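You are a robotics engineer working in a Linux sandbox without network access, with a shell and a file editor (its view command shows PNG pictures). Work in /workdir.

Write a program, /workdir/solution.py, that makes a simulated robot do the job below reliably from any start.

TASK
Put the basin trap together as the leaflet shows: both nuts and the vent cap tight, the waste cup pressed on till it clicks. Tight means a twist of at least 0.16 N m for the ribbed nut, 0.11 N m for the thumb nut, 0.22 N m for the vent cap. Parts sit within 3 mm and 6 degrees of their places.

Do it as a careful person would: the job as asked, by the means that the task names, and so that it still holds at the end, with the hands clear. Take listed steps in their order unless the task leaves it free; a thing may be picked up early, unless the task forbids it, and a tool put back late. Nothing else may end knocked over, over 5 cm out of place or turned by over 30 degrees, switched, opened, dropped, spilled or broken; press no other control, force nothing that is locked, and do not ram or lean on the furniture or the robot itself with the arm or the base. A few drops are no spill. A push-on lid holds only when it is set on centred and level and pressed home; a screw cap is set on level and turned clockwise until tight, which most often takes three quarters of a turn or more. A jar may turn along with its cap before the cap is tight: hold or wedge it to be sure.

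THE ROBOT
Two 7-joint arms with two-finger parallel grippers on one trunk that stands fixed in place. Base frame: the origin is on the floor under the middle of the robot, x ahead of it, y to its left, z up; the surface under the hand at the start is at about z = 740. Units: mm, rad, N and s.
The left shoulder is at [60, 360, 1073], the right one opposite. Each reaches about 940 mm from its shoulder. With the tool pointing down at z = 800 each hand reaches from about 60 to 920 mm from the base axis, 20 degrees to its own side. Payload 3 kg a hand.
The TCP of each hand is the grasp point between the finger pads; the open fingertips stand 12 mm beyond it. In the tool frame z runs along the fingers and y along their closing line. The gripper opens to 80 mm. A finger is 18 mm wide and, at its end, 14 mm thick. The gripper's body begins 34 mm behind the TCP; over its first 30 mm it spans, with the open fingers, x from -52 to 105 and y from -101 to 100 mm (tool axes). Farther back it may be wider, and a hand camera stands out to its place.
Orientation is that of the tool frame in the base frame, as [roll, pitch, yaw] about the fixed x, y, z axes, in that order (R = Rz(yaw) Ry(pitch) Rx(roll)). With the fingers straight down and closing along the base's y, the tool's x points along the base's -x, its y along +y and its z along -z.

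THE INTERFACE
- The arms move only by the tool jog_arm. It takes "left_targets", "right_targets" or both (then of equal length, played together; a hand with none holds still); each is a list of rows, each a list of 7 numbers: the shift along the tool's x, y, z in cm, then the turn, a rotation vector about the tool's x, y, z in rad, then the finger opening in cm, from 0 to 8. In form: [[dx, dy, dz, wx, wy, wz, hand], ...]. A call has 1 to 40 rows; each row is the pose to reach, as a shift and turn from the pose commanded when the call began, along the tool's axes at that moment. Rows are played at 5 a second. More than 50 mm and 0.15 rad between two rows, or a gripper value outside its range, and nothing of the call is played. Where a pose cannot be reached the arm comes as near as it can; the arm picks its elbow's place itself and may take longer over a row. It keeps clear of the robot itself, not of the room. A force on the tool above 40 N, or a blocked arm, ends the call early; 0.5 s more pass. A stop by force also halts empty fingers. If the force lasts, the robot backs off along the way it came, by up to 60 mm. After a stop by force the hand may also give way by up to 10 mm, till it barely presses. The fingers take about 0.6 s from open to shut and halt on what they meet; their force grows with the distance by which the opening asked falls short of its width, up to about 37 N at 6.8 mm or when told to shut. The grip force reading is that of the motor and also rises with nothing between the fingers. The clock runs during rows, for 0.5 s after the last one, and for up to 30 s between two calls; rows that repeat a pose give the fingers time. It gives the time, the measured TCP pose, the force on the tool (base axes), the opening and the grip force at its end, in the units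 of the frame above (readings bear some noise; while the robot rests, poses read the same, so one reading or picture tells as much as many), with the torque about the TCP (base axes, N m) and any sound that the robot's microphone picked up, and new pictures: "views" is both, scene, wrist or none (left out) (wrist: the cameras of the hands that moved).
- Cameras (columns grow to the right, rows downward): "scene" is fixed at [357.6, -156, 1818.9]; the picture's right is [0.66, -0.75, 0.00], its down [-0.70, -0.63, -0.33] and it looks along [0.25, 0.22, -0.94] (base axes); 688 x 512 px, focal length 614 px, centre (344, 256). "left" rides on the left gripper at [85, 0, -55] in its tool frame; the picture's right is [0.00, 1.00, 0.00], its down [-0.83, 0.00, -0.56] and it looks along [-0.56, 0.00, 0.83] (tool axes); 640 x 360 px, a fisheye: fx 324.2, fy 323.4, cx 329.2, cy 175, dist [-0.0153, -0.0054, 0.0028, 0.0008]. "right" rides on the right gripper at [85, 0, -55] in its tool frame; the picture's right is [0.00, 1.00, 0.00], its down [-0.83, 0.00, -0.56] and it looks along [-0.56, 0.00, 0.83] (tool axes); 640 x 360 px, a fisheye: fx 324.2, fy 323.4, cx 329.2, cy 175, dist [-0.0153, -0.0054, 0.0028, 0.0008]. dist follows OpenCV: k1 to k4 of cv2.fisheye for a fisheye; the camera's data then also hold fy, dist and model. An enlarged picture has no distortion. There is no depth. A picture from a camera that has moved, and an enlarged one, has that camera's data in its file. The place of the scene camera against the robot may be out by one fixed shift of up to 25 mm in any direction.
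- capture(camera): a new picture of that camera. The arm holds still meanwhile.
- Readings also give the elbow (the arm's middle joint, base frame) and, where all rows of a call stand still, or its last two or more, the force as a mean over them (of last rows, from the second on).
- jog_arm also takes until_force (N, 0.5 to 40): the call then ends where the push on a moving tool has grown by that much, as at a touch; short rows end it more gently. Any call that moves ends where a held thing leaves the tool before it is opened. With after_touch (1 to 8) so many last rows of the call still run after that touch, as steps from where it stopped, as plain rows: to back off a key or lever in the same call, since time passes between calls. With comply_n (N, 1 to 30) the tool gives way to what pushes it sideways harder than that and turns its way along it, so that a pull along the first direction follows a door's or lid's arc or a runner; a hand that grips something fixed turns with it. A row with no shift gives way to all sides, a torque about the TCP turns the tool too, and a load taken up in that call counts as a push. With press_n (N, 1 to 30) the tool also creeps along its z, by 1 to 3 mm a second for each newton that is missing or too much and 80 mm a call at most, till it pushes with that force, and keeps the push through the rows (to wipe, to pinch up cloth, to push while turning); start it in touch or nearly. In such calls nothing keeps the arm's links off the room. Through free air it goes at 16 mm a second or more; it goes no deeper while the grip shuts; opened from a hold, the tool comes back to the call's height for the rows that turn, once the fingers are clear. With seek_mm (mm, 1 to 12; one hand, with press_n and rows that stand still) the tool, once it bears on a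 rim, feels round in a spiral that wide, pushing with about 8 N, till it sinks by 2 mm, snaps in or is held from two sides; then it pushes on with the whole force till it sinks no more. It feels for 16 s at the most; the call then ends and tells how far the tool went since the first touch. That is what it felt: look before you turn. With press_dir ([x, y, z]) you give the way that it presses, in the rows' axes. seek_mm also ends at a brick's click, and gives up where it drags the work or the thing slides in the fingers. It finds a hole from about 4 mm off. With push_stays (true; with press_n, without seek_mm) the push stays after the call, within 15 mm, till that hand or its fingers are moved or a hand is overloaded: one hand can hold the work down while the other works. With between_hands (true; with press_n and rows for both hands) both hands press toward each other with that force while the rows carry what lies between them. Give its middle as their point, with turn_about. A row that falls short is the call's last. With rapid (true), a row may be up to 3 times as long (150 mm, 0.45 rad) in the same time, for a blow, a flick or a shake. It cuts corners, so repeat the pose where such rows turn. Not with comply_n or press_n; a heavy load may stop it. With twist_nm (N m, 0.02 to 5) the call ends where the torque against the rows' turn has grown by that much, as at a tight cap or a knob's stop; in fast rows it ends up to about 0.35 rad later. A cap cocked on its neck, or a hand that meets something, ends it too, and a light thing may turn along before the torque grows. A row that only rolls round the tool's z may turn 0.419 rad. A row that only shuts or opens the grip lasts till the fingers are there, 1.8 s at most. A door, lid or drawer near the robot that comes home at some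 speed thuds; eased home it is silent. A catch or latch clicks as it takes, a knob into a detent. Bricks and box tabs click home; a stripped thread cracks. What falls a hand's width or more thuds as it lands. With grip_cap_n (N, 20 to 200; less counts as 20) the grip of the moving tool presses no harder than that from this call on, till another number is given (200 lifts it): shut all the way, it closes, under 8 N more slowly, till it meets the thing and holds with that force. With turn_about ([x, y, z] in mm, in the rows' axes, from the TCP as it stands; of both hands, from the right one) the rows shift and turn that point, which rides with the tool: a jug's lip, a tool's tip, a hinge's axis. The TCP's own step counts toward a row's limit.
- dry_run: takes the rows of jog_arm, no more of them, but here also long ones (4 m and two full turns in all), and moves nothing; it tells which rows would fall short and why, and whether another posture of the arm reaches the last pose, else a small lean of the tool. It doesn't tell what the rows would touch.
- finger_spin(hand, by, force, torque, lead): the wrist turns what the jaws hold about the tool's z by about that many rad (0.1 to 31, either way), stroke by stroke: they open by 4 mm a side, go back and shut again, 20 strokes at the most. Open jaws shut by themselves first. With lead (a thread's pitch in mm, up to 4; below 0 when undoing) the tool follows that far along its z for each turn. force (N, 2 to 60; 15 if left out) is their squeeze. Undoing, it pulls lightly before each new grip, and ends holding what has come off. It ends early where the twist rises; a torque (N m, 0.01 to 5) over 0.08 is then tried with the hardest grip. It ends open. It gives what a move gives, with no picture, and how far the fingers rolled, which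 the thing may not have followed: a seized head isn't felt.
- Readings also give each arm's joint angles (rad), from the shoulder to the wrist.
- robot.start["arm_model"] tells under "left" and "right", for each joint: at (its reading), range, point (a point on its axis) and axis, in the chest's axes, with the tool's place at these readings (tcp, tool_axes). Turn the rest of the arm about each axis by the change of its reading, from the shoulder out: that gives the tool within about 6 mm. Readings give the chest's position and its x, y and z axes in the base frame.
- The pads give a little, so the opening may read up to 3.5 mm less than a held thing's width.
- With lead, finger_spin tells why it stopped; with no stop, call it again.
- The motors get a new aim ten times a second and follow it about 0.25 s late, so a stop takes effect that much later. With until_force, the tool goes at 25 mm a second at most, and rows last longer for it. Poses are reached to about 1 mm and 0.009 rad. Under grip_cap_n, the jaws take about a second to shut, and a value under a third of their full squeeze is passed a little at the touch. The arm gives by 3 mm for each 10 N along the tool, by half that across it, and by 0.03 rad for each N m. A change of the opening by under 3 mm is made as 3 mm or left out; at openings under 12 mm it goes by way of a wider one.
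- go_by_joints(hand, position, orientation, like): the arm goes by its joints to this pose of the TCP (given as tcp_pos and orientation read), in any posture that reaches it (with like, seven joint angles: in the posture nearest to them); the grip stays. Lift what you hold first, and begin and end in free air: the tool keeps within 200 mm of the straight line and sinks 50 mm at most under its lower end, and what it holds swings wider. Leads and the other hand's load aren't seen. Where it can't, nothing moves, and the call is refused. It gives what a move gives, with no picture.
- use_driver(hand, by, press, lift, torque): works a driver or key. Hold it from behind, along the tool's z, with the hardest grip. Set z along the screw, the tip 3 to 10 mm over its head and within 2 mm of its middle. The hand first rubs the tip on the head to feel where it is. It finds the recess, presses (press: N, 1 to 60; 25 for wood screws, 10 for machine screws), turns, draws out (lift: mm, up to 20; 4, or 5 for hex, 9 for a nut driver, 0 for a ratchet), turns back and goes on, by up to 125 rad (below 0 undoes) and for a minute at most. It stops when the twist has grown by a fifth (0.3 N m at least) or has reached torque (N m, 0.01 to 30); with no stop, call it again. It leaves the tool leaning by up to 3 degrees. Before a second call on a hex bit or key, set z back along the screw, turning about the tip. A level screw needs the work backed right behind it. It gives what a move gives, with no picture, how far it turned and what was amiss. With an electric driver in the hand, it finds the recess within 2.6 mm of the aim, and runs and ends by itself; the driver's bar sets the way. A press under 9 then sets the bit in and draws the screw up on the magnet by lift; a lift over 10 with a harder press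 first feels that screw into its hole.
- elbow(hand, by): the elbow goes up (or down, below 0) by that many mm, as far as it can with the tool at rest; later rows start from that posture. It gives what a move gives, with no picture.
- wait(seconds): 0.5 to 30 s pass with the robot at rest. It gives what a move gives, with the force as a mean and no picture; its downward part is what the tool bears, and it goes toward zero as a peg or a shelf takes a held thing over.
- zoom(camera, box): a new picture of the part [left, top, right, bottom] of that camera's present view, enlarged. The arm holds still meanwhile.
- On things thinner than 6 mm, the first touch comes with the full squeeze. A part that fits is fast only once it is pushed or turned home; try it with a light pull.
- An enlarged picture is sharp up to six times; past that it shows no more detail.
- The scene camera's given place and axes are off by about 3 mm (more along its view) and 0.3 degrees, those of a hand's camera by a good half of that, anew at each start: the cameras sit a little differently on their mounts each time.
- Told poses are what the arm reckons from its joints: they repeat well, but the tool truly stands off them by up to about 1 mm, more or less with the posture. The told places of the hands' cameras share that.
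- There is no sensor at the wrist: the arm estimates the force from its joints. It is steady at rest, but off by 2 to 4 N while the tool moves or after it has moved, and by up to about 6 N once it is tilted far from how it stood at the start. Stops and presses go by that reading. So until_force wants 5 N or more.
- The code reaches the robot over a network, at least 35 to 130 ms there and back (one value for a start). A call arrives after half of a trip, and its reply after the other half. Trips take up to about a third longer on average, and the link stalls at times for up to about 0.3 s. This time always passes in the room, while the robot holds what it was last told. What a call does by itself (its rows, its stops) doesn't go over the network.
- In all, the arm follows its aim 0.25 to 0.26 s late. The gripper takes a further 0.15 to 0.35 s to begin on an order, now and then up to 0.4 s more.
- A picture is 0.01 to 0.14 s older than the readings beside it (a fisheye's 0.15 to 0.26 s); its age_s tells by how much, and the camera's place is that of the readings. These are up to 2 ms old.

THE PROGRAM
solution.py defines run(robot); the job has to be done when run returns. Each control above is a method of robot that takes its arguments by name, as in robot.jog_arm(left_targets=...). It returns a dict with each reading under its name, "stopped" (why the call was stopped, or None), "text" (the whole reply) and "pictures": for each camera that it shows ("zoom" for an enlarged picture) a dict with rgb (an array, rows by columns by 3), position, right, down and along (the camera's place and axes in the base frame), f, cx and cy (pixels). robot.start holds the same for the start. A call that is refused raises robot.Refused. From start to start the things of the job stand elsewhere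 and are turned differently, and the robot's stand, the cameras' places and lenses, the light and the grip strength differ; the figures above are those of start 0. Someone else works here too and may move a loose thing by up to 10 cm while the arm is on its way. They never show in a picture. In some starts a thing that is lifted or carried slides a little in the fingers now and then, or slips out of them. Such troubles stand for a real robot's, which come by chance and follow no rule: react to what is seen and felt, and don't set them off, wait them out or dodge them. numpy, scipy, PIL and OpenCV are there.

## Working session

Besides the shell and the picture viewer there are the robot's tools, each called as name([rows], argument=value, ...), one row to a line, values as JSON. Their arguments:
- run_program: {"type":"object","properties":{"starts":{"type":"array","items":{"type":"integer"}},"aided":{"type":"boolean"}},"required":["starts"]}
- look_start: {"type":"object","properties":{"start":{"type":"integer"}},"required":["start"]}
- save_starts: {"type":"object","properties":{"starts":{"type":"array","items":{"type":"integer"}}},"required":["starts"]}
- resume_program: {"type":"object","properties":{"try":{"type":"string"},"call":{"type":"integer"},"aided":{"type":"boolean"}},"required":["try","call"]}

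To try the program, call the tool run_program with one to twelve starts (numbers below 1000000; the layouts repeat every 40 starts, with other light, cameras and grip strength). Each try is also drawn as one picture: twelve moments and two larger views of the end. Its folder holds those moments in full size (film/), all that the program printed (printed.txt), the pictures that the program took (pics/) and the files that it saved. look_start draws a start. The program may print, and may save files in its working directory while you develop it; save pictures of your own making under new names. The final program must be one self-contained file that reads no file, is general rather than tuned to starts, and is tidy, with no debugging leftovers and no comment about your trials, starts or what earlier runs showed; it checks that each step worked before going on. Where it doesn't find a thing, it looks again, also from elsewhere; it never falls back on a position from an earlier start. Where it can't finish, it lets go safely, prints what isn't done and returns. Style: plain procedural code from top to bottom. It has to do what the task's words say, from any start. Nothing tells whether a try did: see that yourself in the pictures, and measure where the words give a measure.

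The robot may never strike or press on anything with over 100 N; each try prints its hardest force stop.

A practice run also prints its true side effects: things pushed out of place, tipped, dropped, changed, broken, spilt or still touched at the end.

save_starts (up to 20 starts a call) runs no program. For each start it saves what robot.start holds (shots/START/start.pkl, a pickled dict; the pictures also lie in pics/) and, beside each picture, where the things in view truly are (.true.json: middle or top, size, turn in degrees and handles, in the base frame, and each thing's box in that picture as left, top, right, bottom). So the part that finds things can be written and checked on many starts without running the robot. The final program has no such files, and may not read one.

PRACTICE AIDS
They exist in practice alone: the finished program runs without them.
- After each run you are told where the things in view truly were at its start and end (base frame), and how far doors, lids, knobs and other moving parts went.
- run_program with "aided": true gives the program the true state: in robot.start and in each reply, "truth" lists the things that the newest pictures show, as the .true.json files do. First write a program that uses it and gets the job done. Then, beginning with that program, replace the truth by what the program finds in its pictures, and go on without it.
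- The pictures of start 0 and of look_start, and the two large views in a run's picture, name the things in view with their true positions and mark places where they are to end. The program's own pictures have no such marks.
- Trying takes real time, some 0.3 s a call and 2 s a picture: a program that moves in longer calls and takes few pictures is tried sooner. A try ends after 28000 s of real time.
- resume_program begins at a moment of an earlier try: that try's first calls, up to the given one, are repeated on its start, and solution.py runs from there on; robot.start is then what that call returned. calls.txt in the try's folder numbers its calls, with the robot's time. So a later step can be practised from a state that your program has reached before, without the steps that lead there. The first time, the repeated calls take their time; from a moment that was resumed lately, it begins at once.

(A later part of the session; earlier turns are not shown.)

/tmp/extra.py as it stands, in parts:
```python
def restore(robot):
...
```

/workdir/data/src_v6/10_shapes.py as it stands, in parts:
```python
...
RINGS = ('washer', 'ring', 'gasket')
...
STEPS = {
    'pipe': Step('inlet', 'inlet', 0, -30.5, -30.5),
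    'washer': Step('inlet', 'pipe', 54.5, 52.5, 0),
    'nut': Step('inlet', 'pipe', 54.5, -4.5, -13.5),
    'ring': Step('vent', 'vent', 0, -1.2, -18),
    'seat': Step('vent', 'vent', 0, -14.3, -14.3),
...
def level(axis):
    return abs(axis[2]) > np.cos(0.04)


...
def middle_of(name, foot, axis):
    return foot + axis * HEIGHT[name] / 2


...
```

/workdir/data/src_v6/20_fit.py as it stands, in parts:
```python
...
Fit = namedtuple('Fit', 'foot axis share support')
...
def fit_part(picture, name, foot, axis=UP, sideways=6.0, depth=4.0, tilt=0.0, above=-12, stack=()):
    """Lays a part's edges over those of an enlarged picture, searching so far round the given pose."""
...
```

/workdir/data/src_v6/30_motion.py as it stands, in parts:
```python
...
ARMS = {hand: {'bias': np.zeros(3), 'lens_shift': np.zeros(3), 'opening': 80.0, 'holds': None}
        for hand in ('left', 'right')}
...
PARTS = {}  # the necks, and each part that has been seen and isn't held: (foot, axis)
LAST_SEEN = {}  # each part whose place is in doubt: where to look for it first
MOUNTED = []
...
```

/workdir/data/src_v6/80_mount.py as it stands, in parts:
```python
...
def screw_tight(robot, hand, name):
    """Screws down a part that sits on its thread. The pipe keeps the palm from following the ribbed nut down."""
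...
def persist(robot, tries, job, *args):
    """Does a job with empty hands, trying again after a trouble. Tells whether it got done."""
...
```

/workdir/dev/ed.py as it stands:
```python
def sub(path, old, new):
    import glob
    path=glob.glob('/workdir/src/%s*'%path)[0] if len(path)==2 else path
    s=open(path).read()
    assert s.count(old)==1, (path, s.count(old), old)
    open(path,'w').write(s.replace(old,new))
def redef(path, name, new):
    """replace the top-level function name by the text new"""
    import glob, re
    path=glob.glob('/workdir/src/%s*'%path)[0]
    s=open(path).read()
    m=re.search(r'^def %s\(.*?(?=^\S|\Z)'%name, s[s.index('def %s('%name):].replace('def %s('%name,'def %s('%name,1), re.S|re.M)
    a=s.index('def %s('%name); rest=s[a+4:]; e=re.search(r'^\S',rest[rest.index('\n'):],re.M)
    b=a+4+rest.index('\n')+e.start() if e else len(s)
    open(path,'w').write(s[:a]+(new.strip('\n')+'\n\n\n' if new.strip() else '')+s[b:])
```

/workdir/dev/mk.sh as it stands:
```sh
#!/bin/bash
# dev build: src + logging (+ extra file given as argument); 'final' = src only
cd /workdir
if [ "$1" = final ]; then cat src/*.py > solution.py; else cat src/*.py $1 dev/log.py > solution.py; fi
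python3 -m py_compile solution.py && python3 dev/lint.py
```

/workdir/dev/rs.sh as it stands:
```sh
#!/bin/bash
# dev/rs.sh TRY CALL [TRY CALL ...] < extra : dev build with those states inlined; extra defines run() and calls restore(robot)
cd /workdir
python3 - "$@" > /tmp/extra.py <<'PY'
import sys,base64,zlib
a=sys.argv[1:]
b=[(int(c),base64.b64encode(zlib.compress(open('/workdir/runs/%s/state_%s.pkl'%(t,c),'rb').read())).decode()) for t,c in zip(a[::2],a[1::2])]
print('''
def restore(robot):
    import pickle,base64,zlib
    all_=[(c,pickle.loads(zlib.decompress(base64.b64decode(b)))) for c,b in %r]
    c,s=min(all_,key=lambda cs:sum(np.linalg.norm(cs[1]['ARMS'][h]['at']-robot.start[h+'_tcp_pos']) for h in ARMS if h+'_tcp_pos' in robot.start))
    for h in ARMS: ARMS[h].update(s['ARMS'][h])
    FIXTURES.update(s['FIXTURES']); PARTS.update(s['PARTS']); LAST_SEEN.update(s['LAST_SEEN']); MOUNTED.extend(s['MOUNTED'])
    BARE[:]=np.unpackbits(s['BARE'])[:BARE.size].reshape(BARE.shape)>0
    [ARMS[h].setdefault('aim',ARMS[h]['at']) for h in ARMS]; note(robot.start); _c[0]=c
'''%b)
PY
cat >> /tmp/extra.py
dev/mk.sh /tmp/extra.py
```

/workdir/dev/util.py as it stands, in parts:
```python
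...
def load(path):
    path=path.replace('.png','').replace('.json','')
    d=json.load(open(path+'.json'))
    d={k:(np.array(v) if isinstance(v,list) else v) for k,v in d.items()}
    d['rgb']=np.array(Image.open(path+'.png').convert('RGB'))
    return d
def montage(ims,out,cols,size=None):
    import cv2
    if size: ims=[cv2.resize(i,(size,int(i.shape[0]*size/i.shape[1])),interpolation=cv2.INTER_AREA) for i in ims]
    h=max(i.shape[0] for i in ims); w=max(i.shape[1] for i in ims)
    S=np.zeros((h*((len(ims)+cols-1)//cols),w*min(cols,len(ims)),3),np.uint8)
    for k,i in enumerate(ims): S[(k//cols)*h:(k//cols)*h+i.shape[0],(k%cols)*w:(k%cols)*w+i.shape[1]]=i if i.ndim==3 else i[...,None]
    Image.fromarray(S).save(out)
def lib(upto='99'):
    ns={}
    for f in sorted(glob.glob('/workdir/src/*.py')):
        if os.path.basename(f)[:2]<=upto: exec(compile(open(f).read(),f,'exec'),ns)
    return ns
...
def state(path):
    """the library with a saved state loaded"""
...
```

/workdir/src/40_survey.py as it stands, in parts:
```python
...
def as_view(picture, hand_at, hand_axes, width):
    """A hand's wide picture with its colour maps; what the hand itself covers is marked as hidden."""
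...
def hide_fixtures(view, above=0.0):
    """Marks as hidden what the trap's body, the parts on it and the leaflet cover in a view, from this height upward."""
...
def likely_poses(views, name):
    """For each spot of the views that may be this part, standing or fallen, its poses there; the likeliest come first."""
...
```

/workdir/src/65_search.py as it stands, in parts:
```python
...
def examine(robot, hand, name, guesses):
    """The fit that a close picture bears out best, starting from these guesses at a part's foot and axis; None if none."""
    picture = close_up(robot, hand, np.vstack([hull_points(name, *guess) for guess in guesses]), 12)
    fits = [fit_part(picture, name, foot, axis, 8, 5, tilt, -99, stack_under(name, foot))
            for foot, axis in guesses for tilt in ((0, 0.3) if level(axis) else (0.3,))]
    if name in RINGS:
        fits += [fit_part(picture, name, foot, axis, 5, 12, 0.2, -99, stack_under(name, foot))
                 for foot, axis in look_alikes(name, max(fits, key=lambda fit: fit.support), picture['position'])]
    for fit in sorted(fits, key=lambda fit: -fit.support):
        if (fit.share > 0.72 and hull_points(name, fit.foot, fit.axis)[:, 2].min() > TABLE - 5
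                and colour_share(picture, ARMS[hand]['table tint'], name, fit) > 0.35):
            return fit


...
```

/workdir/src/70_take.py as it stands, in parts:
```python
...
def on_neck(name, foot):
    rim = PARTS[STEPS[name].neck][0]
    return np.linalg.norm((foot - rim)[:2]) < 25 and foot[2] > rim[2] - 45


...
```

```bash
cd /workdir; cat > /tmp/e.py <<'E'
import sys; sys.path.insert(0,'dev')
from ed import *
sub('65',"""    if name in RINGS:
        fits +=""","""    if name in RINGS and not on_neck(name, guesses[0][0]):
        fits +=""")
E
python3 /tmp/e.py; cat > /tmp/c.py <<'E'
import sys,pickle,time; sys.path.insert(0,'dev')
import util,cv2, numpy as np
def go(run,st,name,idx):
    L=util.state(run+'/state_%d.pkl'%st); globals().update(L); PARTS.pop(name,None); LAST_SEEN[name]=np.zeros(3)
    views=[]
    for k in idx:
        p,at,axes,w=pickle.load(open('runs/%s/view_%03d.pkl'%(run,k),'rb')); p['rgb']=cv2.imdecode(p['rgb'],1); views.append(as_view(p,at,axes,w))
    for v in views: hide_fixtures(v)
    t=time.time(); S=likely_poses(views,name); print(run,idx,'%.1fs'%(time.time()-t))
    for poses in S[:3]:
        print('  ',[(middle_of(name,f,a).round().tolist(),a.round(1).tolist(),round(q,2)) for k,(f,a,q) in enumerate(poses) if k<3 or level(a)])
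go('050_start294',128,'ring',[9,10,11]); go('050_start294',128,'ring',range(12,20)); go('050_start294',128,'ring',[20,21,22])
go('050_start288',257,'gasket',[9,10,11]); go('050_start288',257,'gasket',[12,13,14])
E
python3 /tmp/c.py; ls runs/047_start284/state*; grep -n "== search\|slipped" runs/047_start284/log.txt runs/042_start122/log.txt
```

```text
050_start294 [9, 10, 11] 0.6s
   [([690.0, -23.0, 760.0], [0.8, 0.0, 0.5], 0.59), ([683.0, -22.0, 753.0], [0.5, 0.0, 0.9], 0.41), ([685.0, -25.0, 760.0], [-0.8, 0.0, 0.5], 0.39), ([682.0, -21.0, 742.0], [0.0, 0.0, 1.0], 0.33)]
   [([688.0, -25.0, 772.0], [0.8, 0.0, 0.5], 0.55), ([682.0, -24.0, 765.0], [0.5, 0.0, 0.9], 0.37), ([683.0, -26.0, 772.0], [-0.8, 0.0, 0.5], 0.36), ([680.0, -23.0, 754.0], [0.0, 0.0, 1.0], 0.32)]
050_start294 range(12, 20) 1.3s
   [([691.0, -23.0, 760.0], [0.8, 0.0, 0.5], 0.58), ([685.0, -21.0, 753.0], [0.4, 0.2, 0.9], 0.35), ([685.0, -21.0, 753.0], [0.5, 0.0, 0.9], 0.31), ([685.0, -23.0, 742.0], [0.0, 0.0, 1.0], 0.19)]
   [([689.0, -22.0, 772.0], [0.8, 0.0, 0.5], 0.38), ([683.0, -24.0, 765.0], [0.5, 0.0, 0.9], 0.37), ([682.0, -28.0, 765.0], [0.4, -0.2, 0.9], 0.34), ([682.0, -23.0, 754.0], [0.0, 0.0, 1.0], 0.34)]
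050_start294 [20, 21, 22] 0.5s
   [([690.0, -23.0, 760.0], [0.8, 0.0, 0.5], 0.57), ([687.0, -14.0, 760.0], [0.7, 0.4, 0.5], 0.3), ([687.0, -32.0, 760.0], [0.7, -0.4, 0.5], 0.29), ([703.0, -22.0, 742.0], [0.0, 0.0, 1.0], 0.09)]
   [([687.0, -24.0, 772.0], [0.8, 0.0, 0.5], 0.55), ([681.0, -24.0, 765.0], [0.5, 0.0, 0.9], 0.39), ([680.0, -22.0, 765.0], [0.4, 0.2, 0.9], 0.35), ([679.0, -24.0, 754.0], [0.0, 0.0, 1.0], 0.33)]
   [([684.0, -33.0, 772.0], [0.7, -0.4, 0.5], 0.27), ([678.0, -38.0, 772.0], [0.4, -0.7, 0.5], 0.2), ([674.0, -39.0, 772.0], [0.8, 0.0, 0.5], 0.15), ([667.0, -41.0, 754.0], [0.0, 0.0, 1.0], 0.08)]
050_start288 [9, 10, 11] 1.4s
   [([687.0, 134.0, 756.0], [-0.5, 0.0, 0.9], 0.64), ([687.0, 134.0, 756.0], [-0.4, -0.2, 0.9], 0.63), ([690.0, 134.0, 743.0], [0.0, 0.0, 1.0], 0.61)]
   [([757.0, 652.0, 756.0], [0.0, 0.5, 0.9], 0.32), ([749.0, 642.0, 765.0], [0.0, 0.8, 0.5], 0.27), ([748.0, 655.0, 756.0], [-0.2, 0.4, 0.9], 0.25), ([745.0, 673.0, 743.0], [0.0, 0.0, 1.0], 0.13)]
   [([716.0, 651.0, 756.0], [0.0, 0.5, 0.9], 0.31), ([699.0, 640.0, 765.0], [0.0, 0.8, 0.5], 0.27), ([716.0, 654.0, 756.0], [-0.2, 0.4, 0.9], 0.23), ([696.0, 673.0, 743.0], [0.0, 0.0, 1.0], 0.12)]
050_start288 [12, 13, 14] 1.5s
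   [([687.0, 134.0, 756.0], [-0.5, 0.0, 0.9], 0.62), ([686.0, 134.0, 756.0], [-0.4, -0.2, 0.9], 0.61), ([687.0, 134.0, 756.0], [-0.4, 0.2, 0.9], 0.6), ([691.0, 134.0, 743.0], [0.0, 0.0, 1.0], 0.56)]
   [([682.0, 650.0, 756.0], [0.0, 0.5, 0.9], 0.31), ([681.0, 641.0, 765.0], [0.0, 0.8, 0.5], 0.28), ([673.0, 653.0, 756.0], [-0.2, 0.4, 0.9], 0.24), ([674.0, 673.0, 743.0], [0.0, 0.0, 1.0], 0.12)]
   [([629.0, 649.0, 756.0], [0.0, 0.5, 0.9], 0.3), ([624.0, 653.0, 756.0], [0.2, 0.4, 0.9], 0.22), ([614.0, 660.0, 765.0], [0.8, 0.0, 0.5], 0.21), ([617.0, 673.0, 743.0], [0.0, 0.0, 1.0], 0.13)]
runs/047_start284/state_100.pkl
runs/047_start284/state_141.pkl
runs/047_start284/state_167.pkl
runs/047_start284/state_191.pkl
runs/047_start284/state_211.pkl
runs/047_start284/state_228.pkl
runs/047_start284/state_235.pkl
runs/047_start284/state_245.pkl
runs/047_start284/state_283.pkl
runs/047_start284/state_306.pkl
runs/047_start284/state_324.pkl
runs/047_start284/state_341.pkl
runs/047_start284/state_356.pkl
runs/047_start284/state_379.pkl
runs/047_start284/state_55.pkl
runs/047_start284/state_74.pkl
runs/047_start284/state_82.pkl
runs/047_start284/log.txt:47:[82 t205] !! TROUBLE in mount the blue washer slipped out of the fingers
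runs/047_start284/log.txt:49:[82 t205] == search washer
runs/047_start284/log.txt:226:[235 t635] !! TROUBLE in mount the vent cap slipped out of the fingers
runs/047_start284/log.txt:228:[235 t635] == search cap
runs/042_start122/log.txt:26:[62 t158] !! TROUBLE in bring the valve seat slipped out of the fingers
runs/042_start122/log.txt:27:[62 t158] !! TROUBLE in make_handy the valve seat slipped out of the fingers
runs/042_start122/log.txt:28:[62 t158] == search seat
runs/042_start122/log.txt:143:[191 t531] == search seat
runs/042_start122/log.txt:247:[312 t877] == search gasket
```

```bash
cd /workdir; dev/rs.sh 050_start288 257 050_start294 128 <<'E'
def run(robot):
    restore(robot)
    name=next(n for n in STEPS if n not in MOUNTED)
    persist(robot,5,mount,name)
    for hand in ARMS: persist(robot,2,park,hand)
E
sed -n '255,259p' runs/050_start288/calls.txt | cut -c1-150; sed -n '126,130p' runs/050_start294/calls.txt | cut -c1-150
```

```text
unused: []
longest line 10615
255 714.5 s jog_arm
256 715.9 s jog_arm
257 718.2 s jog_arm
258 719.0 s jog_arm
259 722.8 s jog_arm
126 368.5 s jog_arm
127 369.9 s jog_arm
128 374.7 s jog_arm
129 376.5 s jog_arm
130 376.6 s zoom
```

resume_program(try="050_start294", call=128, aided=true)

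```text
start 294: the program ran to its end; ended at 568 s after 69 calls; force stops 0; side effects: none; picture: runs/051_start294/film.png
truly, at the start (base frame, mm): inlet pipe middle [783.0, 16.0, 782.0], turned -119.0 degrees; blue washer middle [622.0, 153.0, 761.0], turned -91.0 degrees; red ring middle [625.0, 393.0, 759.0], turned -91.0 degrees; valve seat middle [682.0, -226.0, 752.0], turned -90.0 degrees; valve float middle [594.0, -218.0, 756.0], turned 57.0 degrees; black gasket middle [623.0, 231.0, 760.0], turned -91.0 degrees; strainer middle [624.0, 316.0, 762.0], turned -91.0 degrees; drain cover middle [524.0, -252.0, 751.0], turned -128.0 degrees; ribbed nut middle [512.0, 49.0, 753.0], turned -116.0 degrees; vent cap middle [756.0, -110.0, 761.0], turned -157.0 degrees; waste cup middle [496.0, 187.0, 774.0], turned 40.0 degrees; thumb nut middle [511.0, -136.0, 746.0], turned 25.0 degrees; ribbed board middle [624.0, 271.0, 748.0], turned -91.0 degrees
truly, at the end (base frame, mm): inlet pipe middle [641.0, 15.0, 877.0], turned 120.0 degrees; red ring middle [639.0, -75.0, 870.0], turned 7.0 degrees; valve seat middle [682.0, -226.0, 752.0], turned -90.0 degrees; valve float middle [594.0, -218.0, 756.0], turned 57.0 degrees; black gasket middle [623.0, 231.0, 760.0], turned -91.0 degrees; strainer middle [624.0, 316.0, 762.0], turned -91.0 degrees; drain cover middle [524.0, -252.0, 751.0], turned -128.0 degrees; ribbed nut middle [640.0, 15.0, 864.0], turned -115.0 degrees; vent cap middle [756.0, -110.0, 761.0], turned -157.0 degrees; waste cup middle [496.0, 187.0, 774.0], turned 40.0 degrees; thumb nut middle [511.0, -136.0, 746.0], turned 25.0 degrees
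Trouble: the red ring slipped out of the fingers.
```

resume_program(try="050_start288", call=257, aided=true)

```text
start 288: the program ran to its end; ended at 776 s after 29 calls; force stops 0; side effects: none; picture: runs/052_start288/film.png
truly, at the start (base frame, mm): inlet pipe middle [588.0, 406.0, 782.0], turned 39.0 degrees; blue washer middle [716.0, 156.0, 761.0], turned -108.0 degrees; red ring middle [791.0, 384.0, 759.0], turned -108.0 degrees; valve seat middle [826.0, -232.0, 752.0], turned -39.0 degrees; valve float middle [836.0, -118.0, 756.0], turned 28.0 degrees; black gasket middle [740.0, 230.0, 760.0], turned -108.0 degrees; strainer middle [767.0, 311.0, 762.0], turned -108.0 degrees; drain cover middle [667.0, -409.0, 751.0], turned 4.0 degrees; ribbed nut middle [620.0, 167.0, 753.0], turned 85.0 degrees; vent cap middle [646.0, -269.0, 761.0], turned -11.0 degrees; waste cup middle [851.0, 483.0, 774.0], turned 49.0 degrees; thumb nut middle [612.0, -175.0, 746.0], turned 123.0 degrees
truly, at the end (base frame, mm): inlet pipe middle [690.0, 15.0, 877.0], turned -113.0 degrees; blue washer middle [690.0, 15.0, 869.0], turned -118.0 degrees; red ring middle [690.0, -75.0, 870.0], turned -137.0 degrees; black gasket middle [691.0, 15.0, 943.0], turned -117.0 degrees; strainer middle [767.0, 311.0, 762.0], turned -108.0 degrees; drain cover middle [667.0, -409.0, 751.0], turned 4.0 degrees; ribbed nut middle [690.0, 15.0, 864.0], turned 78.0 degrees; vent cap middle [690.0, -75.0, 894.0], turned 4.0 degrees; waste cup middle [690.0, 15.0, 934.0], turned -18.0 degrees; thumb nut middle [612.0, -175.0, 746.0], turned 123.0 degrees
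```

```bash
cd /workdir; grep -v "raise_elbow" runs/051_start294/log.txt | awk '!/examine/ || /share 0.[89]/' | cut -c1-210 | head -70; echo; grep -v "raise_elbow" runs/052_start288/log.txt | awk '!/examine/ || /share 0.[89]/' | cut -c1-210 | head -40
```

```text
[128 t0] == mount ring
[128 t0] == search ring
[130 t376]   FIT 1 examine ring [640.85 -77.27 862.28] d(tool) [-2.2 -0.3  4.7] tilt [-0.1  0.1] up 0 share 0.80 sup 9 col 0.00  true [688.0, -23.0, 760.0] tilt 126
[134 t397]   FIT 17 examine ring [641.22 -73.95 861.55] d(tool) [-1.2 -0.1  5.5] tilt [ 0.  -0.1] up 0 share 0.92 sup 22 col 0.00  true [688.0, -23.0, 760.0] tilt 126
[134 t397]   FIT 18 examine ring [641.36 -73.53 861.13] d(tool) [-1.6 -0.   5.9] tilt [ 1.3 -0.3] up 1 share 0.92 sup 23 col 0.00  true [688.0, -23.0, 760.0] tilt 126
[141 t415]   -> ring[679, -22, 752]0.31 seat[681, -226, 740]0.82 float[594, -217, 740]0.94 cap[757, -111, 740]0.91 cup[498, 190, 740]0.83 gasket[625, 232, 757]0.67 strainer[627, 318, 757]0.85 thumb[511, -136, 7
[144 t430]   FIT 33 examine ring [687.03 -24.65 757.5 ] d(tool) [-1.4 -1.2  1.2] tilt [-9.7 45.1] up 54 share 0.98 sup 86 col 0.94  true [688.0, -23.0, 760.0] tilt 126
[144 t430]   FIT 38 examine ring [691.06 -24.52 760.46] d(tool) [-1.2 -1.4  1. ] tilt [  9.7 -45.1] up 126 share 0.98 sup 86 col 0.92  true [688.0, -23.0, 760.0] tilt 126
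[144 t430]   FIT 40 examine ring [691.06 -24.52 760.46] d(tool) [5.8 3.7 1.2] tilt [  9.7 -45.1] up 126 share 0.98 sup 87 col 0.92  true [688.0, -23.0, 760.0] tilt 126
[144 t430]   FIT 41 examine ring [691.06 -24.53 760.44] d(tool) [-0. -0.  0.] tilt [  9.7 -45.1] up 126 share 0.98 sup 87 col 0.92  true [688.0, -23.0, 760.0] tilt 126
[144 t430]   -> (array([687.03, -24.65, 757.5 ]), array([0.81, 0.03, 0.59]))
[144 t430] == bring ring
[149 t457]   FIT 43 aim_at ring [686.49 -24.06 757.72] d(tool) [-0.6 -0.6  0. ] tilt [29.3 -1. ] up 54 share 0.97 sup 89 col 0.97  true [688.0, -23.0, 760.0] tilt 126
[150 t459] take<bring  r [696.6 -44.6 795.4] w 20.8 F [-0.2 -3.   1.4]  
[151 t461] take<bring  r [697.4 -44.2 763.2] w 20.8 F [-2.6 -1.   3. ] {'until_force': 5} 
[152 t462] take<bring  r [697.1 -44.4 767.5] w 20.8 F [-0.8 -0.5 -2.1]  
[153 t464] take<bring  r [696.8 -43.8 767.9] w 4.5 F [-1.4 -1.1  0.7]  
[154 t465] take<bring  r [697.  -44.2 792.5] w 4.5 F [-1.  -2.1  0.7]  
[156 t472] travel<put_down  r [491.4 -21.9 867.4] w 0.0 F [-1.2 -1.8  1.1]  ['heard: thud', 'stopped in row 24 (right hand): the held thing left the tool; the commanded pose is now the measured one']
[156 t472] !! TROUBLE in bring the red ring slipped out of the fingers
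[156 t472] !! TROUBLE in mount the red ring slipped out of the fingers
[156 t472] == mount ring
[156 t472] == search ring
[160 t481] go_by_joints<park go_by_joints r [ 349.7 -430.5 1123.5] w 0.0 F [-1.5 -0.1  1. ]  
[167 t499]   -> ring[523, -34, 740]0.72 seat[681, -228, 740]0.81 float[594, -219, 740]0.90 cap[757, -111, 740]0.76 cup[499, 189, 740]0.86 gasket[625, 230, 757]0.64 strainer[628, 316, 757]0.86 thumb[511, -136, 7
[170 t512]   FIT 49 examine ring [521.14 -34.44 746.78] d(tool) [-1.4 -0.2  8.2] tilt [1.3 1. ] up 178 share 0.82 sup 45 col 0.89  true [522.0, -34.0, 742.0] tilt 0
[170 t512]   FIT 51 examine ring [523.28 -34.91 739.36] d(tool) [ 2.3 -0.   2.2] tilt [56.5 -0.8] up 80 share 0.88 sup 32 col 0.90  true [522.0, -34.0, 742.0] tilt 0
[170 t512]   -> (array([523.11, -34.84, 740.05]), array([-0.,  0.,  1.]))
[174 t530]   FIT 52 aim_at ring [523.27 -34.51 738.77] d(tool) [-0.3  0.2  1.3] tilt [-0.3  0.1] up 0 share 0.99 sup 83 col 0.95  true [522.0, -34.0, 742.0] tilt 0
[175 t532] take<mount  r [511.1 -18.4 767.9] w 16.0 F [-1.  -2.9  0.2]  
[176 t533] take<mount  r [511.6 -18.6 752.9] w 16.0 F [-1.2 -1.5  0.6] {'until_force': 5} ['TOUCH']
[177 t535] take<mount  r [510.3 -18.4 753.7] w 16.0 F [-1.5 -2.7 -0.6]  
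[178 t536] take<mount  r [509.6 -18.5 754.5] w 5.8 F [-1.5 -1.9 -0.4]  
[179 t538] take<mount  r [510.6 -18.  779.8] w 5.8 F [-1.8 -1.7 -1.2]  
[182 t542]   FIT 53 check_load ring [639.53 -74.35 924.09] d(tool) [0.2 0.5 1.3] tilt [-0.  -0.1] up 6 share 0.99 sup 54 col 0.78  true [639.0, -74.0, 928.0] tilt 6
[183 t542]   FIT 54 set_on vent [640.22 -75.53 885.11] d(tool) [ 0.6  0.4 -0.1] tilt [0.  6.3] up 0 share 0.92 sup 60  
[184 t545] set_on<mount  r [624.1 -71.  908.4] w 5.8 F [-1.9 -2.6  0.5]  
[185 t546] set_on<mount  r [624.6 -71.  903.1] w 5.8 F [-0.8 -2.5  0.4]  
[186 t547] set_on<mount  r [622.4 -69.5 903.6] w 5.8 F [ 0.2 -2.4 -0.6]  
[187 t548] set_on<mount  r [621.8 -70.  899.8] w 5.8 F [-0.1 -2.4  1.4] {'until_force': 6} 
[188 t549] set_on<mount  r [620.6 -69.5 899.3] w 5.8 F [-0.8 -3.   0.8]  
[189 t551] loosen<let_go  r [620.6 -69.5 899.3] w 9.0 F [-0.8 -2.9  0.6]  
[190 t554] loosen<let_go  r [621.2 -68.7 899.1] w 9.0 F [-1.9 -3.6 -0.5]  
[191 t556] let_go<set_on  r [620.7 -70.  899.2] w 17.0 F [-1.4 -3.1 -0.6]  
[192 t558] let_go<set_on  r [620.4 -69.5 934.1] w 17.0 F [-0.5 -2.6 -0.8]  
[192 t558] == in_place ring
[194 t560]   FIT 55 in_place ring [640.07 -75.68 867.03] d(tool) [ 0.8  0.5 -0. ] tilt [-0.2  0.1] up 0 share 0.83 sup 37 col 0.85  true [639.0, -75.0, 870.0] tilt 0
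[194 t560]   FIT 56 in_place ring [640.04 -75.75 867.05] d(tool) [ 0.9  0.5 -0. ] tilt [-0.4 -0. ] up 0 share 0.84 sup 38 col 0.85  true [639.0, -75.0, 870.0] tilt 0
[194 t560]   -> True
[195 t561] park<persist  r [640.2 -75.3 925.9] w 79.7 F [-1.5 -2.8  0. ]  
[196 t567] park<persist  r [ 350.7 -431.1 1122.8] w 79.7 F [-0.8  0.1  0.2]  
[197 t568] go_by_joints<park go_by_joints r [ 350.  -430.4 1123.1] w 79.7 F [-1.3 -2.1 -0.5]  
[197 t568] END mounted 4 real 152 s cpu 36 s

[257 t0] == mount gasket
[257 t0] == search gasket
[264 t728]   -> gasket[691, 134, 740]0.62 strainer[767, 312, 757]0.87 thumb[614, -175, 740]0.94 cover[670, -408, 740]0.85
[266 t736]   FIT 1 examine gasket [688.23 133.38 749.67] d(tool) [-0.5 -0.5  3.5] tilt [  3.6 -19.5] up 20 share 0.99 sup 99 col 0.89  true [687.0, 133.0, 753.0] tilt 20
[266 t736]   FIT 2 examine gasket [688.22 133.39 749.69] d(tool) [-1.2 -0.6  3.7] tilt [  3.6 -19.5] up 20 share 0.99 sup 98 col 0.89  true [687.0, 133.0, 753.0] tilt 20
[266 t736]   FIT 4 examine gasket [688.23 133.39 749.67] d(tool) [ 0.6 -2.8 -9.7] tilt [  3.6 -19.5] up 20 share 0.99 sup 101 col 0.89  true [687.0, 133.0, 753.0] tilt 20
[266 t736]   FIT 5 examine gasket [686.2  132.86 755.3 ] d(tool) [-1.3  0.1  3.2] tilt [-3.6 19.5] up 160 share 0.99 sup 98 col 0.88  true [687.0, 133.0, 753.0] tilt 20
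[266 t736]   FIT 6 examine gasket [686.2  132.87 755.31] d(tool) [-0.6  0.2  3.3] tilt [-3.6 19.5] up 160 share 0.99 sup 98 col 0.88  true [687.0, 133.0, 753.0] tilt 20
[266 t736]   FIT 7 examine gasket [688.23 133.39 749.68] d(tool) [ 0.  0. -0.] tilt [  3.6 -19.5] up 20 share 0.99 sup 99 col 0.89  true [687.0, 133.0, 753.0] tilt 20
[266 t736]   -> (array([688.23, 133.39, 749.66]), array([-0.34, -0.09,  0.94]))
[268 t743]   FIT 9 aim_at gasket [688.5  134.28 749.61] d(tool) [0.7 0.6 0.2] tilt [ 0.2 -0.2] up 20 share 0.99 sup 83 col 0.89  true [687.0, 133.0, 753.0] tilt 20
[269 t745] take<mount  l [703.7 143.4 783.3] w 21.8 F [-0.7  0.4  0.1]  
[270 t747] take<mount  l [703.6 143.4 772.6] w 21.8 F [-1.4 -0.1 -0.2] {'until_force': 5} ['TOUCH']
[271 t748] take<mount  l [704.5 142.9 773.5] w 21.8 F [-1.9 -0.4  0.5]  
[272 t750] take<mount  l [704.1 142.5 774.4] w 7.2 F [-1.2 -1.3 -0.7]  
[273 t751] take<mount  l [703.3 143.5 798.6] w 7.2 F [-1.4  0.1 -0.2]  
[276 t756]   FIT 10 check_load gasket [ 691.51   13.98 1003.56] d(tool) [-1.   0.2  4. ] tilt [-0.3 -0.8] up 1 share 0.99 sup 64 col 0.81  true [691.0, 14.0, 1007.0] tilt 1
[277 t756]   FIT 11 set_on cup [690.92  14.55 900.41] d(tool) [-0.2 -0.1 -0.3] tilt [-0.2 -0.1] up 0 share 0.88 sup 54 col 0.91  true [691.0, 15.0, 934.0] tilt 0
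[278 t759] set_on<mount  l [713.4  21.9 988.3] w 7.2 F [-0.4 -0.9 -0.3]  
[279 t761] set_on<mount  l [713.5  21.7 958.9] w 7.2 F [0.  0.5 1.1] {'until_force': 6} 
[280 t763] let_go<set_on  l [713.5  21.7 959. ] w 13.2 F [0.1 0.6 1. ]  
[281 t764] let_go<set_on  l [714.8  22.1 959.1] w 13.2 F [-1.5 -0.9  0.2]  
[282 t766] let_go<set_on  l [714.6  22.2 994.2] w 13.2 F [-0.5 -0.3 -0.2]  
[282 t766] == in_place gasket
[284 t768]   FIT 12 in_place gasket [691.48  15.72 939.89] d(tool) [-0.2  1.5 -0.6] tilt [0.1 0.2] up 0 share 0.91 sup 64 col 0.84  true [691.0, 15.0, 943.0] tilt 0
[284 t768]   FIT 13 in_place gasket [691.5   15.66 939.81] d(tool) [-0.3  1.5 -0.5] tilt [0.2 0.2] up 0 share 0.89 sup 60 col 0.84  true [691.0, 15.0, 943.0] tilt 0
[284 t768]   -> True
[285 t770] park<persist  l [689.8  15.4 995.7] w 80.0 F [-0.2  0.1 -1.1]  
[286 t776] park<persist  l [ 350.3  429.9 1121.3] w 80.0 F [-0.2 -0.7 -1. ]  
[286 t776] END mounted 9 real 58 s cpu 13 s
```

```bash
cd /workdir; for s in 298 323 291 295; do echo "#### $s"; cat runs/050_start$s/printed.txt; done; grep -n "stopped in\|force" runs/050_start298/log.txt | grep -v until_force | cut -c1-330; grep -n "TROUBLE in mount" -B14 runs/050_start298/log.txt | grep -v raise_elbow | cut -c1-250
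```

```text
#### 298
Trouble: the red ring is not where it should be.
Trouble: the valve seat is not where it should be.
Trouble: the thumb nut is not where it should be.
Trouble: the thumb nut is not where it should be.
The trap is put together.
#### 323
Trouble: the ribbed nut is not where it should be.
The trap is put together.
#### 291
Trouble: the vent cap is not where it should be.
The trap is put together.
#### 295
Trouble: the black gasket is not where it should be.
The trap is put together.
246:[274 t681] spin<set_on finger_spin l [789.8  24.6 917.6] w 45.2 F [ 5.9 -4.8  0.3] {'by': 3, 'torque': 0.36, 'lead': 3} ['stopped: the force on the tool passed its limit at 44 N (the readings are from after the stop); the commanded pose is now the measured one', 'fingers rolled: 0.716', 'strokes: 1']
252:[281 t700] spin<screw_tight finger_spin l [790.6  26.1 916.3] w 45.2 F [ 4.8 -3.5  0. ] {'by': 20, 'torque': 0.36, 'lead': 3} ['stopped: the force on the tool passed its limit at 42 N (the readings are from after the stop); the commanded pose is now the measured one', 'fingers rolled: 0.716', 'strokes: 1']
136-[178 t494]   FIT 30 set_on vent [790.42  23.91 885.83] d(tool) [-0.2  0.5 -0.8] tilt [0.5 6.7] up 0 share 0.81 sup 43  
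137-[179 t497] set_on<mount  l [799.1  38.8 905. ] w 5.6 F [-1.4 -0.9 -2.4]  
138-[180 t498] set_on<mount  l [799.1  38.9 900.1] w 5.6 F [-1.5 -1.9 -2.1]  
139-[181 t499] set_on<mount  l [801.   40.9 899.7] w 5.6 F [-0.8 -0.5 -0.5]  
140-[182 t500] set_on<mount  l [800.9  40.9 899.5] w 5.6 F [-1.3 -1.8 -1.1] {'until_force': 6} ['TOUCH']
141-[183 t501] set_on<mount  l [801.9  42.6 898.6] w 5.6 F [-0.8 -1.2 -2.3]  
142-[184 t503] loosen<let_go  l [801.9  42.4 898.5] w 9.4 F [-2.3 -0.7 -0.9]  
143-[185 t506] loosen<let_go  l [800.8  42.1 898.7] w 9.4 F [-2.6  0.6 -0.4]  
144-[186 t509] let_go<set_on  l [802.1  42.1 898.5] w 17.3 F [-0.9  0.4 -0.6]  
145-[187 t511] let_go<set_on  l [799.7  43.5 932.1] w 17.3 F [-1.5 -1.3 -5.9]  
146-[187 t511] == in_place ring
147-[190 t514]   FIT 31 in_place ring [792.97  19.42 865.35] d(tool) [-5.   1.3  1.6] tilt [ 0.2 -0.1] up 0 share 0.53 sup -18 col 0.83  true [790.0, 25.0, 879.0] tilt 18
148-[190 t514]   FIT 32 in_place ring [789.72  22.99 875.99] d(tool) [-0.5 -0.5 -9. ] tilt [10.4 13. ] up 17 share 0.86 sup 31 col 0.90  true [790.0, 25.0, 879.0] tilt 18
149-[190 t514]   -> False
150:[190 t514] !! TROUBLE in mount the red ring is not where it should be
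--
168-[193 t518]   FIT 48 examine ring [790.18  19.78 876.01] d(tool) [-2.9 -1.6  2.8] tilt [-0.7  6.9] up 7 share 0.59 sup -0 col 0.60  true [790.0, 25.0, 879.0] tilt 18
169-[193 t518]   -> (array([789.74,  23.43, 876.8 ]), array([0.16, 0.26, 0.95]))
170-[195 t529] press_down<settle_ring  l [789.8  23.5 909.9] w 38.7 F [-0.3  1.2  0.2]  
171-[196 t531] press_down<settle_ring  l [789.5  22.9 897. ] w 38.9 F [-0.9 -0.1 -1.9] {'until_force': 6} ['TOUCH']
172-[197 t532] press_down<settle_ring  l [791.1  23.8 909.7] w 38.7 F [-1.6  0.6 -1.4]  
173-[200 t538] press_down<settle_ring  l [789.5  24.5 910.3] w 38.7 F [-1.4 -0.8  1. ]  
174-[201 t540] press_down<settle_ring  l [790.6  23.9 898.9] w 38.7 F [-1.6 -0.3 -2.4] {'until_force': 6} ['TOUCH']
175-[202 t541] press_down<settle_ring  l [789.3  23.8 910.5] w 38.7 F [-3.  -1.1 -0.9]  
176-[202 t541] == in_place ring
177-[205 t546]   FIT 49 in_place ring [790.11  23.53 867.59] d(tool) [-0.2  0.1 -0.6] tilt [0.2 0.4] up 0 share 0.86 sup 39 col 0.86  true [790.0, 25.0, 870.0] tilt 0
178-[205 t546]   FIT 50 in_place ring [790.11  23.57 867.59] d(tool) [-0.1  0.1 -0.6] tilt [0.  0.2] up 0 share 0.87 sup 41 col 0.86  true [790.0, 25.0, 870.0] tilt 0
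179-[205 t546]   -> True
180-[205 t546] == mount seat
181-[207 t552]   FIT 51 aim_at seat [ 624.31 -108.25  749.46] d(tool) [-7.  -6.5 -9.4] tilt [ 0.  -0.2] up 0 share 0.06 sup -97 col 0.01  true [578.0, -139.0, 752.0] tilt 0
182:[207 t552] !! TROUBLE in mount the valve seat is not where it should be
--
330-[361 t943] hold_cup<screw_thumb_nut  r [722.3 106.5 936.2] w 61.7 F [ 2.1  2.3 -1.7]  
331-[362 t946] hold_cup<screw_thumb_nut  r [787.2 113.4 917.7] w 61.7 F [ 0.3  2.1 -3.1] {'until_force': 8} 
332-[363 t948] hold_cup<screw_thumb_nut  r [787.6 114.1 918.1] w 39.8 F [-0.3  1.8 -1.7]  
333-[365 t956] screw_tight<screw_thumb_nut  l [790.  114.7 992.9] w 36.9 F [-2.8  2.   3.4] {'until_force': 6} ['TOUCH']
334-[366 t958] screw_tight<screw_thumb_nut  l [789.7 114.6 992.9] w 0.0 F [-2.8 -0.6  0. ]  
335-[367 t960] screw_tight<screw_thumb_nut  l [789.7 114.8 993.4] w 38.9 F [-0.3 -1.3  1.6]  
336-[368 t960] screw_tight<screw_thumb_nut  l [789.3 113.9 997.5] w 39.1 F [-1.4 -0.9 -0.5]  
337-[369 t961] park<screw_thumb_nut  l [ 789.3  113.8 1002.5] w 39.1 F [-0.6 -1.1 -0.6]  
338-[370 t968] park<screw_thumb_nut  l [ 350.1  428.7 1125.2] w 39.1 F [-0.1 -1.4 -0.6]  
339-[371 t970] leave_cup<screw_thumb_nut  r [787.5 114.  918.1] w 61.7 F [ 1.2  1.2 -2.3]  
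340-[372 t972] leave_cup<screw_thumb_nut  r [722.6 106.1 936.3] w 61.7 F [ 2.7  0.7 -3.1]  
341-[373 t975] leave_cup<screw_thumb_nut  r [ 721.6  106.5 1185.9] w 61.7 F [ 2.1  2.  -2.7]  
342-[374 t979] go_by_joints<leave_cup go_by_joints r [ 350.2 -430.2 1182.9] w 61.7 F [ 2.8  1.7 -0.6]  
343-[374 t979] !! TROUBLE in screw_thumb_nut the thumb nut is not where it should be
344:[374 t979] !! TROUBLE in mount the thumb nut is not where it should be
--
358-[380 t1006] hold_cup<screw_thumb_nut  r [722.8 121.1 936.5] w 61.7 F [ 2.1  2.4 -2.1]  
359-[381 t1010] hold_cup<screw_thumb_nut  r [787.5 114.7 918.1] w 61.7 F [ 0.7  2.  -1.6] {'until_force': 8} 
360-[382 t1012] hold_cup<screw_thumb_nut  r [788.1 114.6 918.1] w 40.3 F [ 0.9  1.8 -2.4]  
361-[384 t1020] screw_tight<screw_thumb_nut  l [790.1 115.5 993.3] w 38.5 F [ 1.1 -0.2 -0.4] {'until_force': 6} ['TOUCH']
362-[385 t1022] screw_tight<screw_thumb_nut  l [790.2 115.6 992.4] w 0.0 F [ 2.4 -0.4  0.2]  
363-[386 t1024] screw_tight<screw_thumb_nut  l [790.7 115.7 992.4] w 38.9 F [ 4.  -0.5 -0.5]  
364-[387 t1025] screw_tight<screw_thumb_nut  l [790.3 114.6 997.1] w 39.1 F [-1.6  0.1 -0.9]  
365-[388 t1025] park<screw_thumb_nut  l [ 790.2  114.3 1002.9] w 39.1 F [-0.7 -0.3 -1.6]  
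366-[389 t1032] park<screw_thumb_nut  l [ 351.   429.7 1124.8] w 39.1 F [ 0.5 -1.3 -1.2]  
367-[390 t1034] leave_cup<screw_thumb_nut  r [788.  114.2 918.1] w 62.3 F [ 0.8  1.5 -1.8]  
368-[391 t1036] leave_cup<screw_thumb_nut  r [722.3 120.6 935.9] w 62.3 F [ 1.3  2.4 -2.1]  
369-[392 t1039] leave_cup<screw_thumb_nut  r [ 722.   120.8 1186.3] w 62.3 F [ 1.1  0.9 -3.6]  
370-[393 t1043] go_by_joints<leave_cup go_by_joints r [ 350.5 -430.3 1183.5] w 62.3 F [ 1.8  1.2 -0.5]  
371-[393 t1043] !! TROUBLE in screw_thumb_nut the thumb nut is not where it should be
372:[393 t1043] !! TROUBLE in mount the thumb nut is not where it should be
```

```bash
cd /workdir; for s in 323 291 295; do echo "#### $s"; grep -n "TROUBLE in mount" -B9 runs/050_start$s/log.txt | grep -v raise_elbow | cut -c1-250; done; echo; grep -c "screw_tight.*until_force': 6} \['TOUCH" runs/0{42,43,47,50}*/log.txt | grep -v ":0"
```

```text
#### 323
64-[102 t233] loosen<let_go  l [606.8 -31.4 932.6] w 8.3 F [ 0.1 -1.3 -0.9]  
65-[103 t235] let_go<set_on  l [606.9 -31.3 932.7] w 18.4 F [ 0.2 -1.3 -0.9]  
66-[104 t236] let_go<set_on  l [607.2 -31.  967.7] w 18.4 F [ 2.  -0.1 -3.7]  
67-[104 t236] == in_place washer
68-[106 t239]   FIT 19 in_place washer [590.26 -36.1  864.25] d(tool) [-1.  -0.5  0.7] tilt [-0.1  0.2] up 0 share 0.75 sup 28 col 0.89  true [589.0, -35.0, 869.0] tilt 0
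69-[106 t239]   FIT 20 in_place washer [590.27 -36.08 864.24] d(tool) [-1.  -0.5  0.8] tilt [-0.2  0.1] up 0 share 0.75 sup 28 col 0.89  true [589.0, -35.0, 869.0] tilt 0
70-[106 t239]   -> True
71-[106 t239] == mount nut
72-[109 t246]   FIT 21 aim_at nut [464.3    2.2  741.26] d(tool) [-4.2 -2.9 -1.2] tilt [-0.2 -0.1] up 0 share 0.62 sup -10 col 0.88  true [464.0, 1.0, 753.0] tilt 0
73:[109 t246] !! TROUBLE in mount the ribbed nut is not where it should be
#### 291
#### 295
201-[251 t693] set_on<mount  l [712.6 125.  984.3] w 7.8 F [0.  0.1 0.6]  
202-[252 t695] set_on<mount  l [713. 125. 957.] w 7.8 F [-0.5 -0.3  3.4] {'until_force': 6} 
203-[253 t698] let_go<set_on  l [712.9 124.9 957.4] w 12.8 F [-0.1 -0.9  0.4]  
204-[254 t699] let_go<set_on  l [713.6 124.8 957.3] w 12.8 F [ 0.1 -0.6  4.4]  
205-[255 t700] let_go<set_on  l [713.4 124.9 989.4] w 12.8 F [ 0.1 -0.1 -1.1]  
206-[255 t700] == in_place gasket
207-[258 t703]   FIT 54 in_place gasket [691.81 116.71 944.02] d(tool) [ 0.3  2.3 -4.7] tilt [0.1 0.1] up 0 share 0.47 sup -30 col 0.78  true [692.0, 115.0, 945.0] tilt 5
208-[258 t703]   FIT 55 in_place gasket [691.73 115.89 942.23] d(tool) [-0.4  1.9 -2.9] tilt [-0.   4.8] up 5 share 0.94 sup 65 col 0.86  true [692.0, 115.0, 945.0] tilt 5
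209-[258 t703]   -> False
210:[258 t703] !! TROUBLE in mount the black gasket is not where it should be

runs/047_start286/log.txt:1
runs/050_start298/log.txt:2
```

```bash
cd /workdir; grep -n "TROUBLE" -B4 -A6 runs/050_start291/log.txt | grep -v raise_elbow | cut -c1-250; python3 - <<'E'
import sys; sys.path.insert(0,'dev')
import util, cv2, glob
ims=[cv2.imread(f)[...,::-1] for f in glob.glob('runs/050_start323/fit_021*.jpg')+glob.glob('runs/050_start323/fit_022*.jpg')]
util.montage(ims,'pics/m1.png',2,600)
E
```

```text
20-[53 t136]   FIT 9 measure_necks inlet [589.9  114.8  864.51] d(tool) [-0.7 -0.4  0.5] tilt [0. 0.] up 0 share 0.94 sup 46  
21-[53 t136] == bring cap
23-[56 t148]   FIT 10 aim_at cap [539.23 -75.11 738.69] d(tool) [ 3.6 -0.8 -0.9] tilt [-32.5   0.1] up 0 share 0.62 sup 6 col 0.90  true [538.0, -76.0, 761.0] tilt 0
24:[56 t148] !! TROUBLE in bring the vent cap is not where it should be
25:[56 t148] !! TROUBLE in make_handy the vent cap is not where it should be
26-[56 t148] == search cap
27-[63 t160]   -> pipe[478, 98, 740]0.89 washer[644, 290, 757]0.72 seat[586, -153, 740]0.88 float[475, -351, 740]0.95 cap[539, -75, 740]0.72 cup[472, 469, 740]0.66 gasket[633, 367, 757]0.60 strainer[620, 452, 757]0.86 thumb[527, -229, 740]0.97 cover[
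28-[65 t166]   FIT 11 examine cap [537.36 -76.61 779.13] d(tool) [ 2.2 -0.6  1.7] tilt [0.2 0.1] up 180 share 0.68 sup -5 col 0.91  true [538.0, -76.0, 761.0] tilt 0
29-[65 t166]   FIT 12 examine cap [533.82 -78.72 780.92] d(tool) [ 6.3 -0.6 -0.1] tilt [-5.7  0.2] up 174 share 0.73 sup 1 col 0.90  true [538.0, -76.0, 761.0] tilt 0
30-[65 t166]   FIT 13 examine cap [537.3  -76.66 739.67] d(tool) [ 2.3 -0.6  0.3] tilt [-0.2 -0.1] up 0 share 0.99 sup 45 col 0.89  true [538.0, -76.0, 761.0] tilt 0
31-[65 t166]   FIT 14 examine cap [537.41 -76.53 739.66] d(tool) [ 2.1 -0.5  0.3] tilt [ 0.1 -0.2] up 0 share 0.98 sup 44 col 0.89  true [538.0, -76.0, 761.0] tilt 0
```

View /workdir/pics/m1.png

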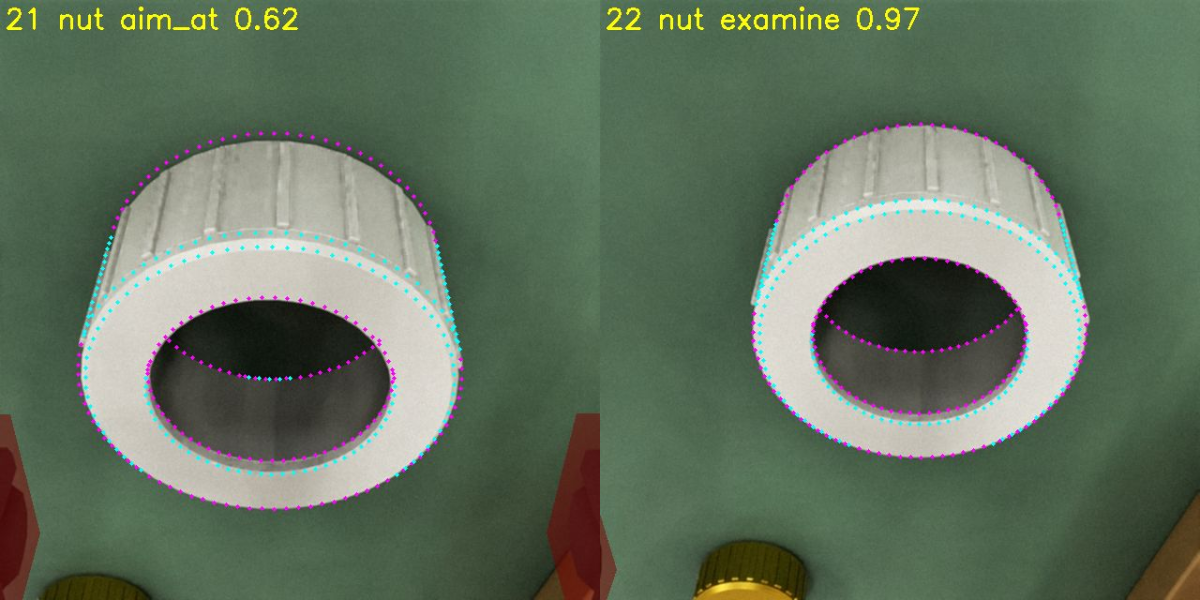

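```bash
cd /workdir; cat > /tmp/d.py <<'E'
import sys,pickle,glob,time; sys.path.insert(0,'dev')
import util,cv2,numpy as np
L=util.lib(); globals().update(L); np.set_printoptions(suppress=True,precision=1,linewidth=200)
R=[]
for f in sorted(glob.glob('runs/%s*/fit_*.pkl'%sys.argv[1])):
    x=pickle.load(open(f,'rb'))
    if x['who']!='aim_at' or not x['true']: continue
    p=x['pic']; p['rgb']=cv2.imdecode(p['rgb'],1); p['hidden']=cv2.imdecode(p['hidden'],0); n=x['name']
    def err(fit):
        m=middle_of(n,x['foot'],x['axis']); s=middle_of(n,fit.foot,fit.axis)-p['position']
        return (p['position']+s*(m[2]-p['position'][2])/s[2]-x['true']['centre'])[:2]
    a=Fit(*x['out']); b=fit_part(p,n,x['foot'],x['axis'],9,4.5,x['k']['tilt'],-99,x['k']['stack'])
    R.append((a.share,b.share,np.linalg.norm(err(a)),np.linalg.norm(err(b))))
    if min(a.share,b.share)<0.8 or np.linalg.norm(err(a)-err(b))>0.6: print(f[5:],'%.2f %.2f'%(a.share,b.share),err(a),err(b),flush=True)
R=np.array(R); ok=R[:,1]>0.62; print(len(R),R[ok].mean(0).round(3).tolist())
E
export OMP_NUM_THREADS=1; (python3 /tmp/d.py 050 > /tmp/r1.txt 2>&1 & python3 /tmp/d.py 047 > /tmp/r2.txt 2>&1; wait); cat /tmp/r1.txt /tmp/r2.txt
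```

```text
050_start291/fit_010_cap.pkl 0.62 0.99 [-0.6 -1.1] [-0.9 -0.8]
050_start298/fit_051_seat.pkl 0.06 0.06 [46.8 20.8] [45.8 21.8]
050_start323/fit_021_nut.pkl 0.62 0.98 [0.6 0.1] [ 0.7 -0.5]
050_start333/fit_047_cup.pkl 0.08 0.09 [-81.5 -23.7] [-81.9 -22.8]
154 [0.961, 0.966, 0.999, 1.001]
047_start280/fit_107_cover.pkl 0.66 0.94 [-2.  -3.2] [-1.6 -2.5]
047_start287/fit_010_seat.pkl 0.66 0.90 [-0.1 -0.6] [-0. -1.]
047_start287/fit_046_cup.pkl 0.18 0.18 [-24.7  31. ] [-24.6  30.4]
047_start293/fit_047_cup.pkl 0.05 0.06 [-48.7 -55.1] [-47.8 -54.1]
167 [0.964, 0.968, 1.215, 1.213]
```

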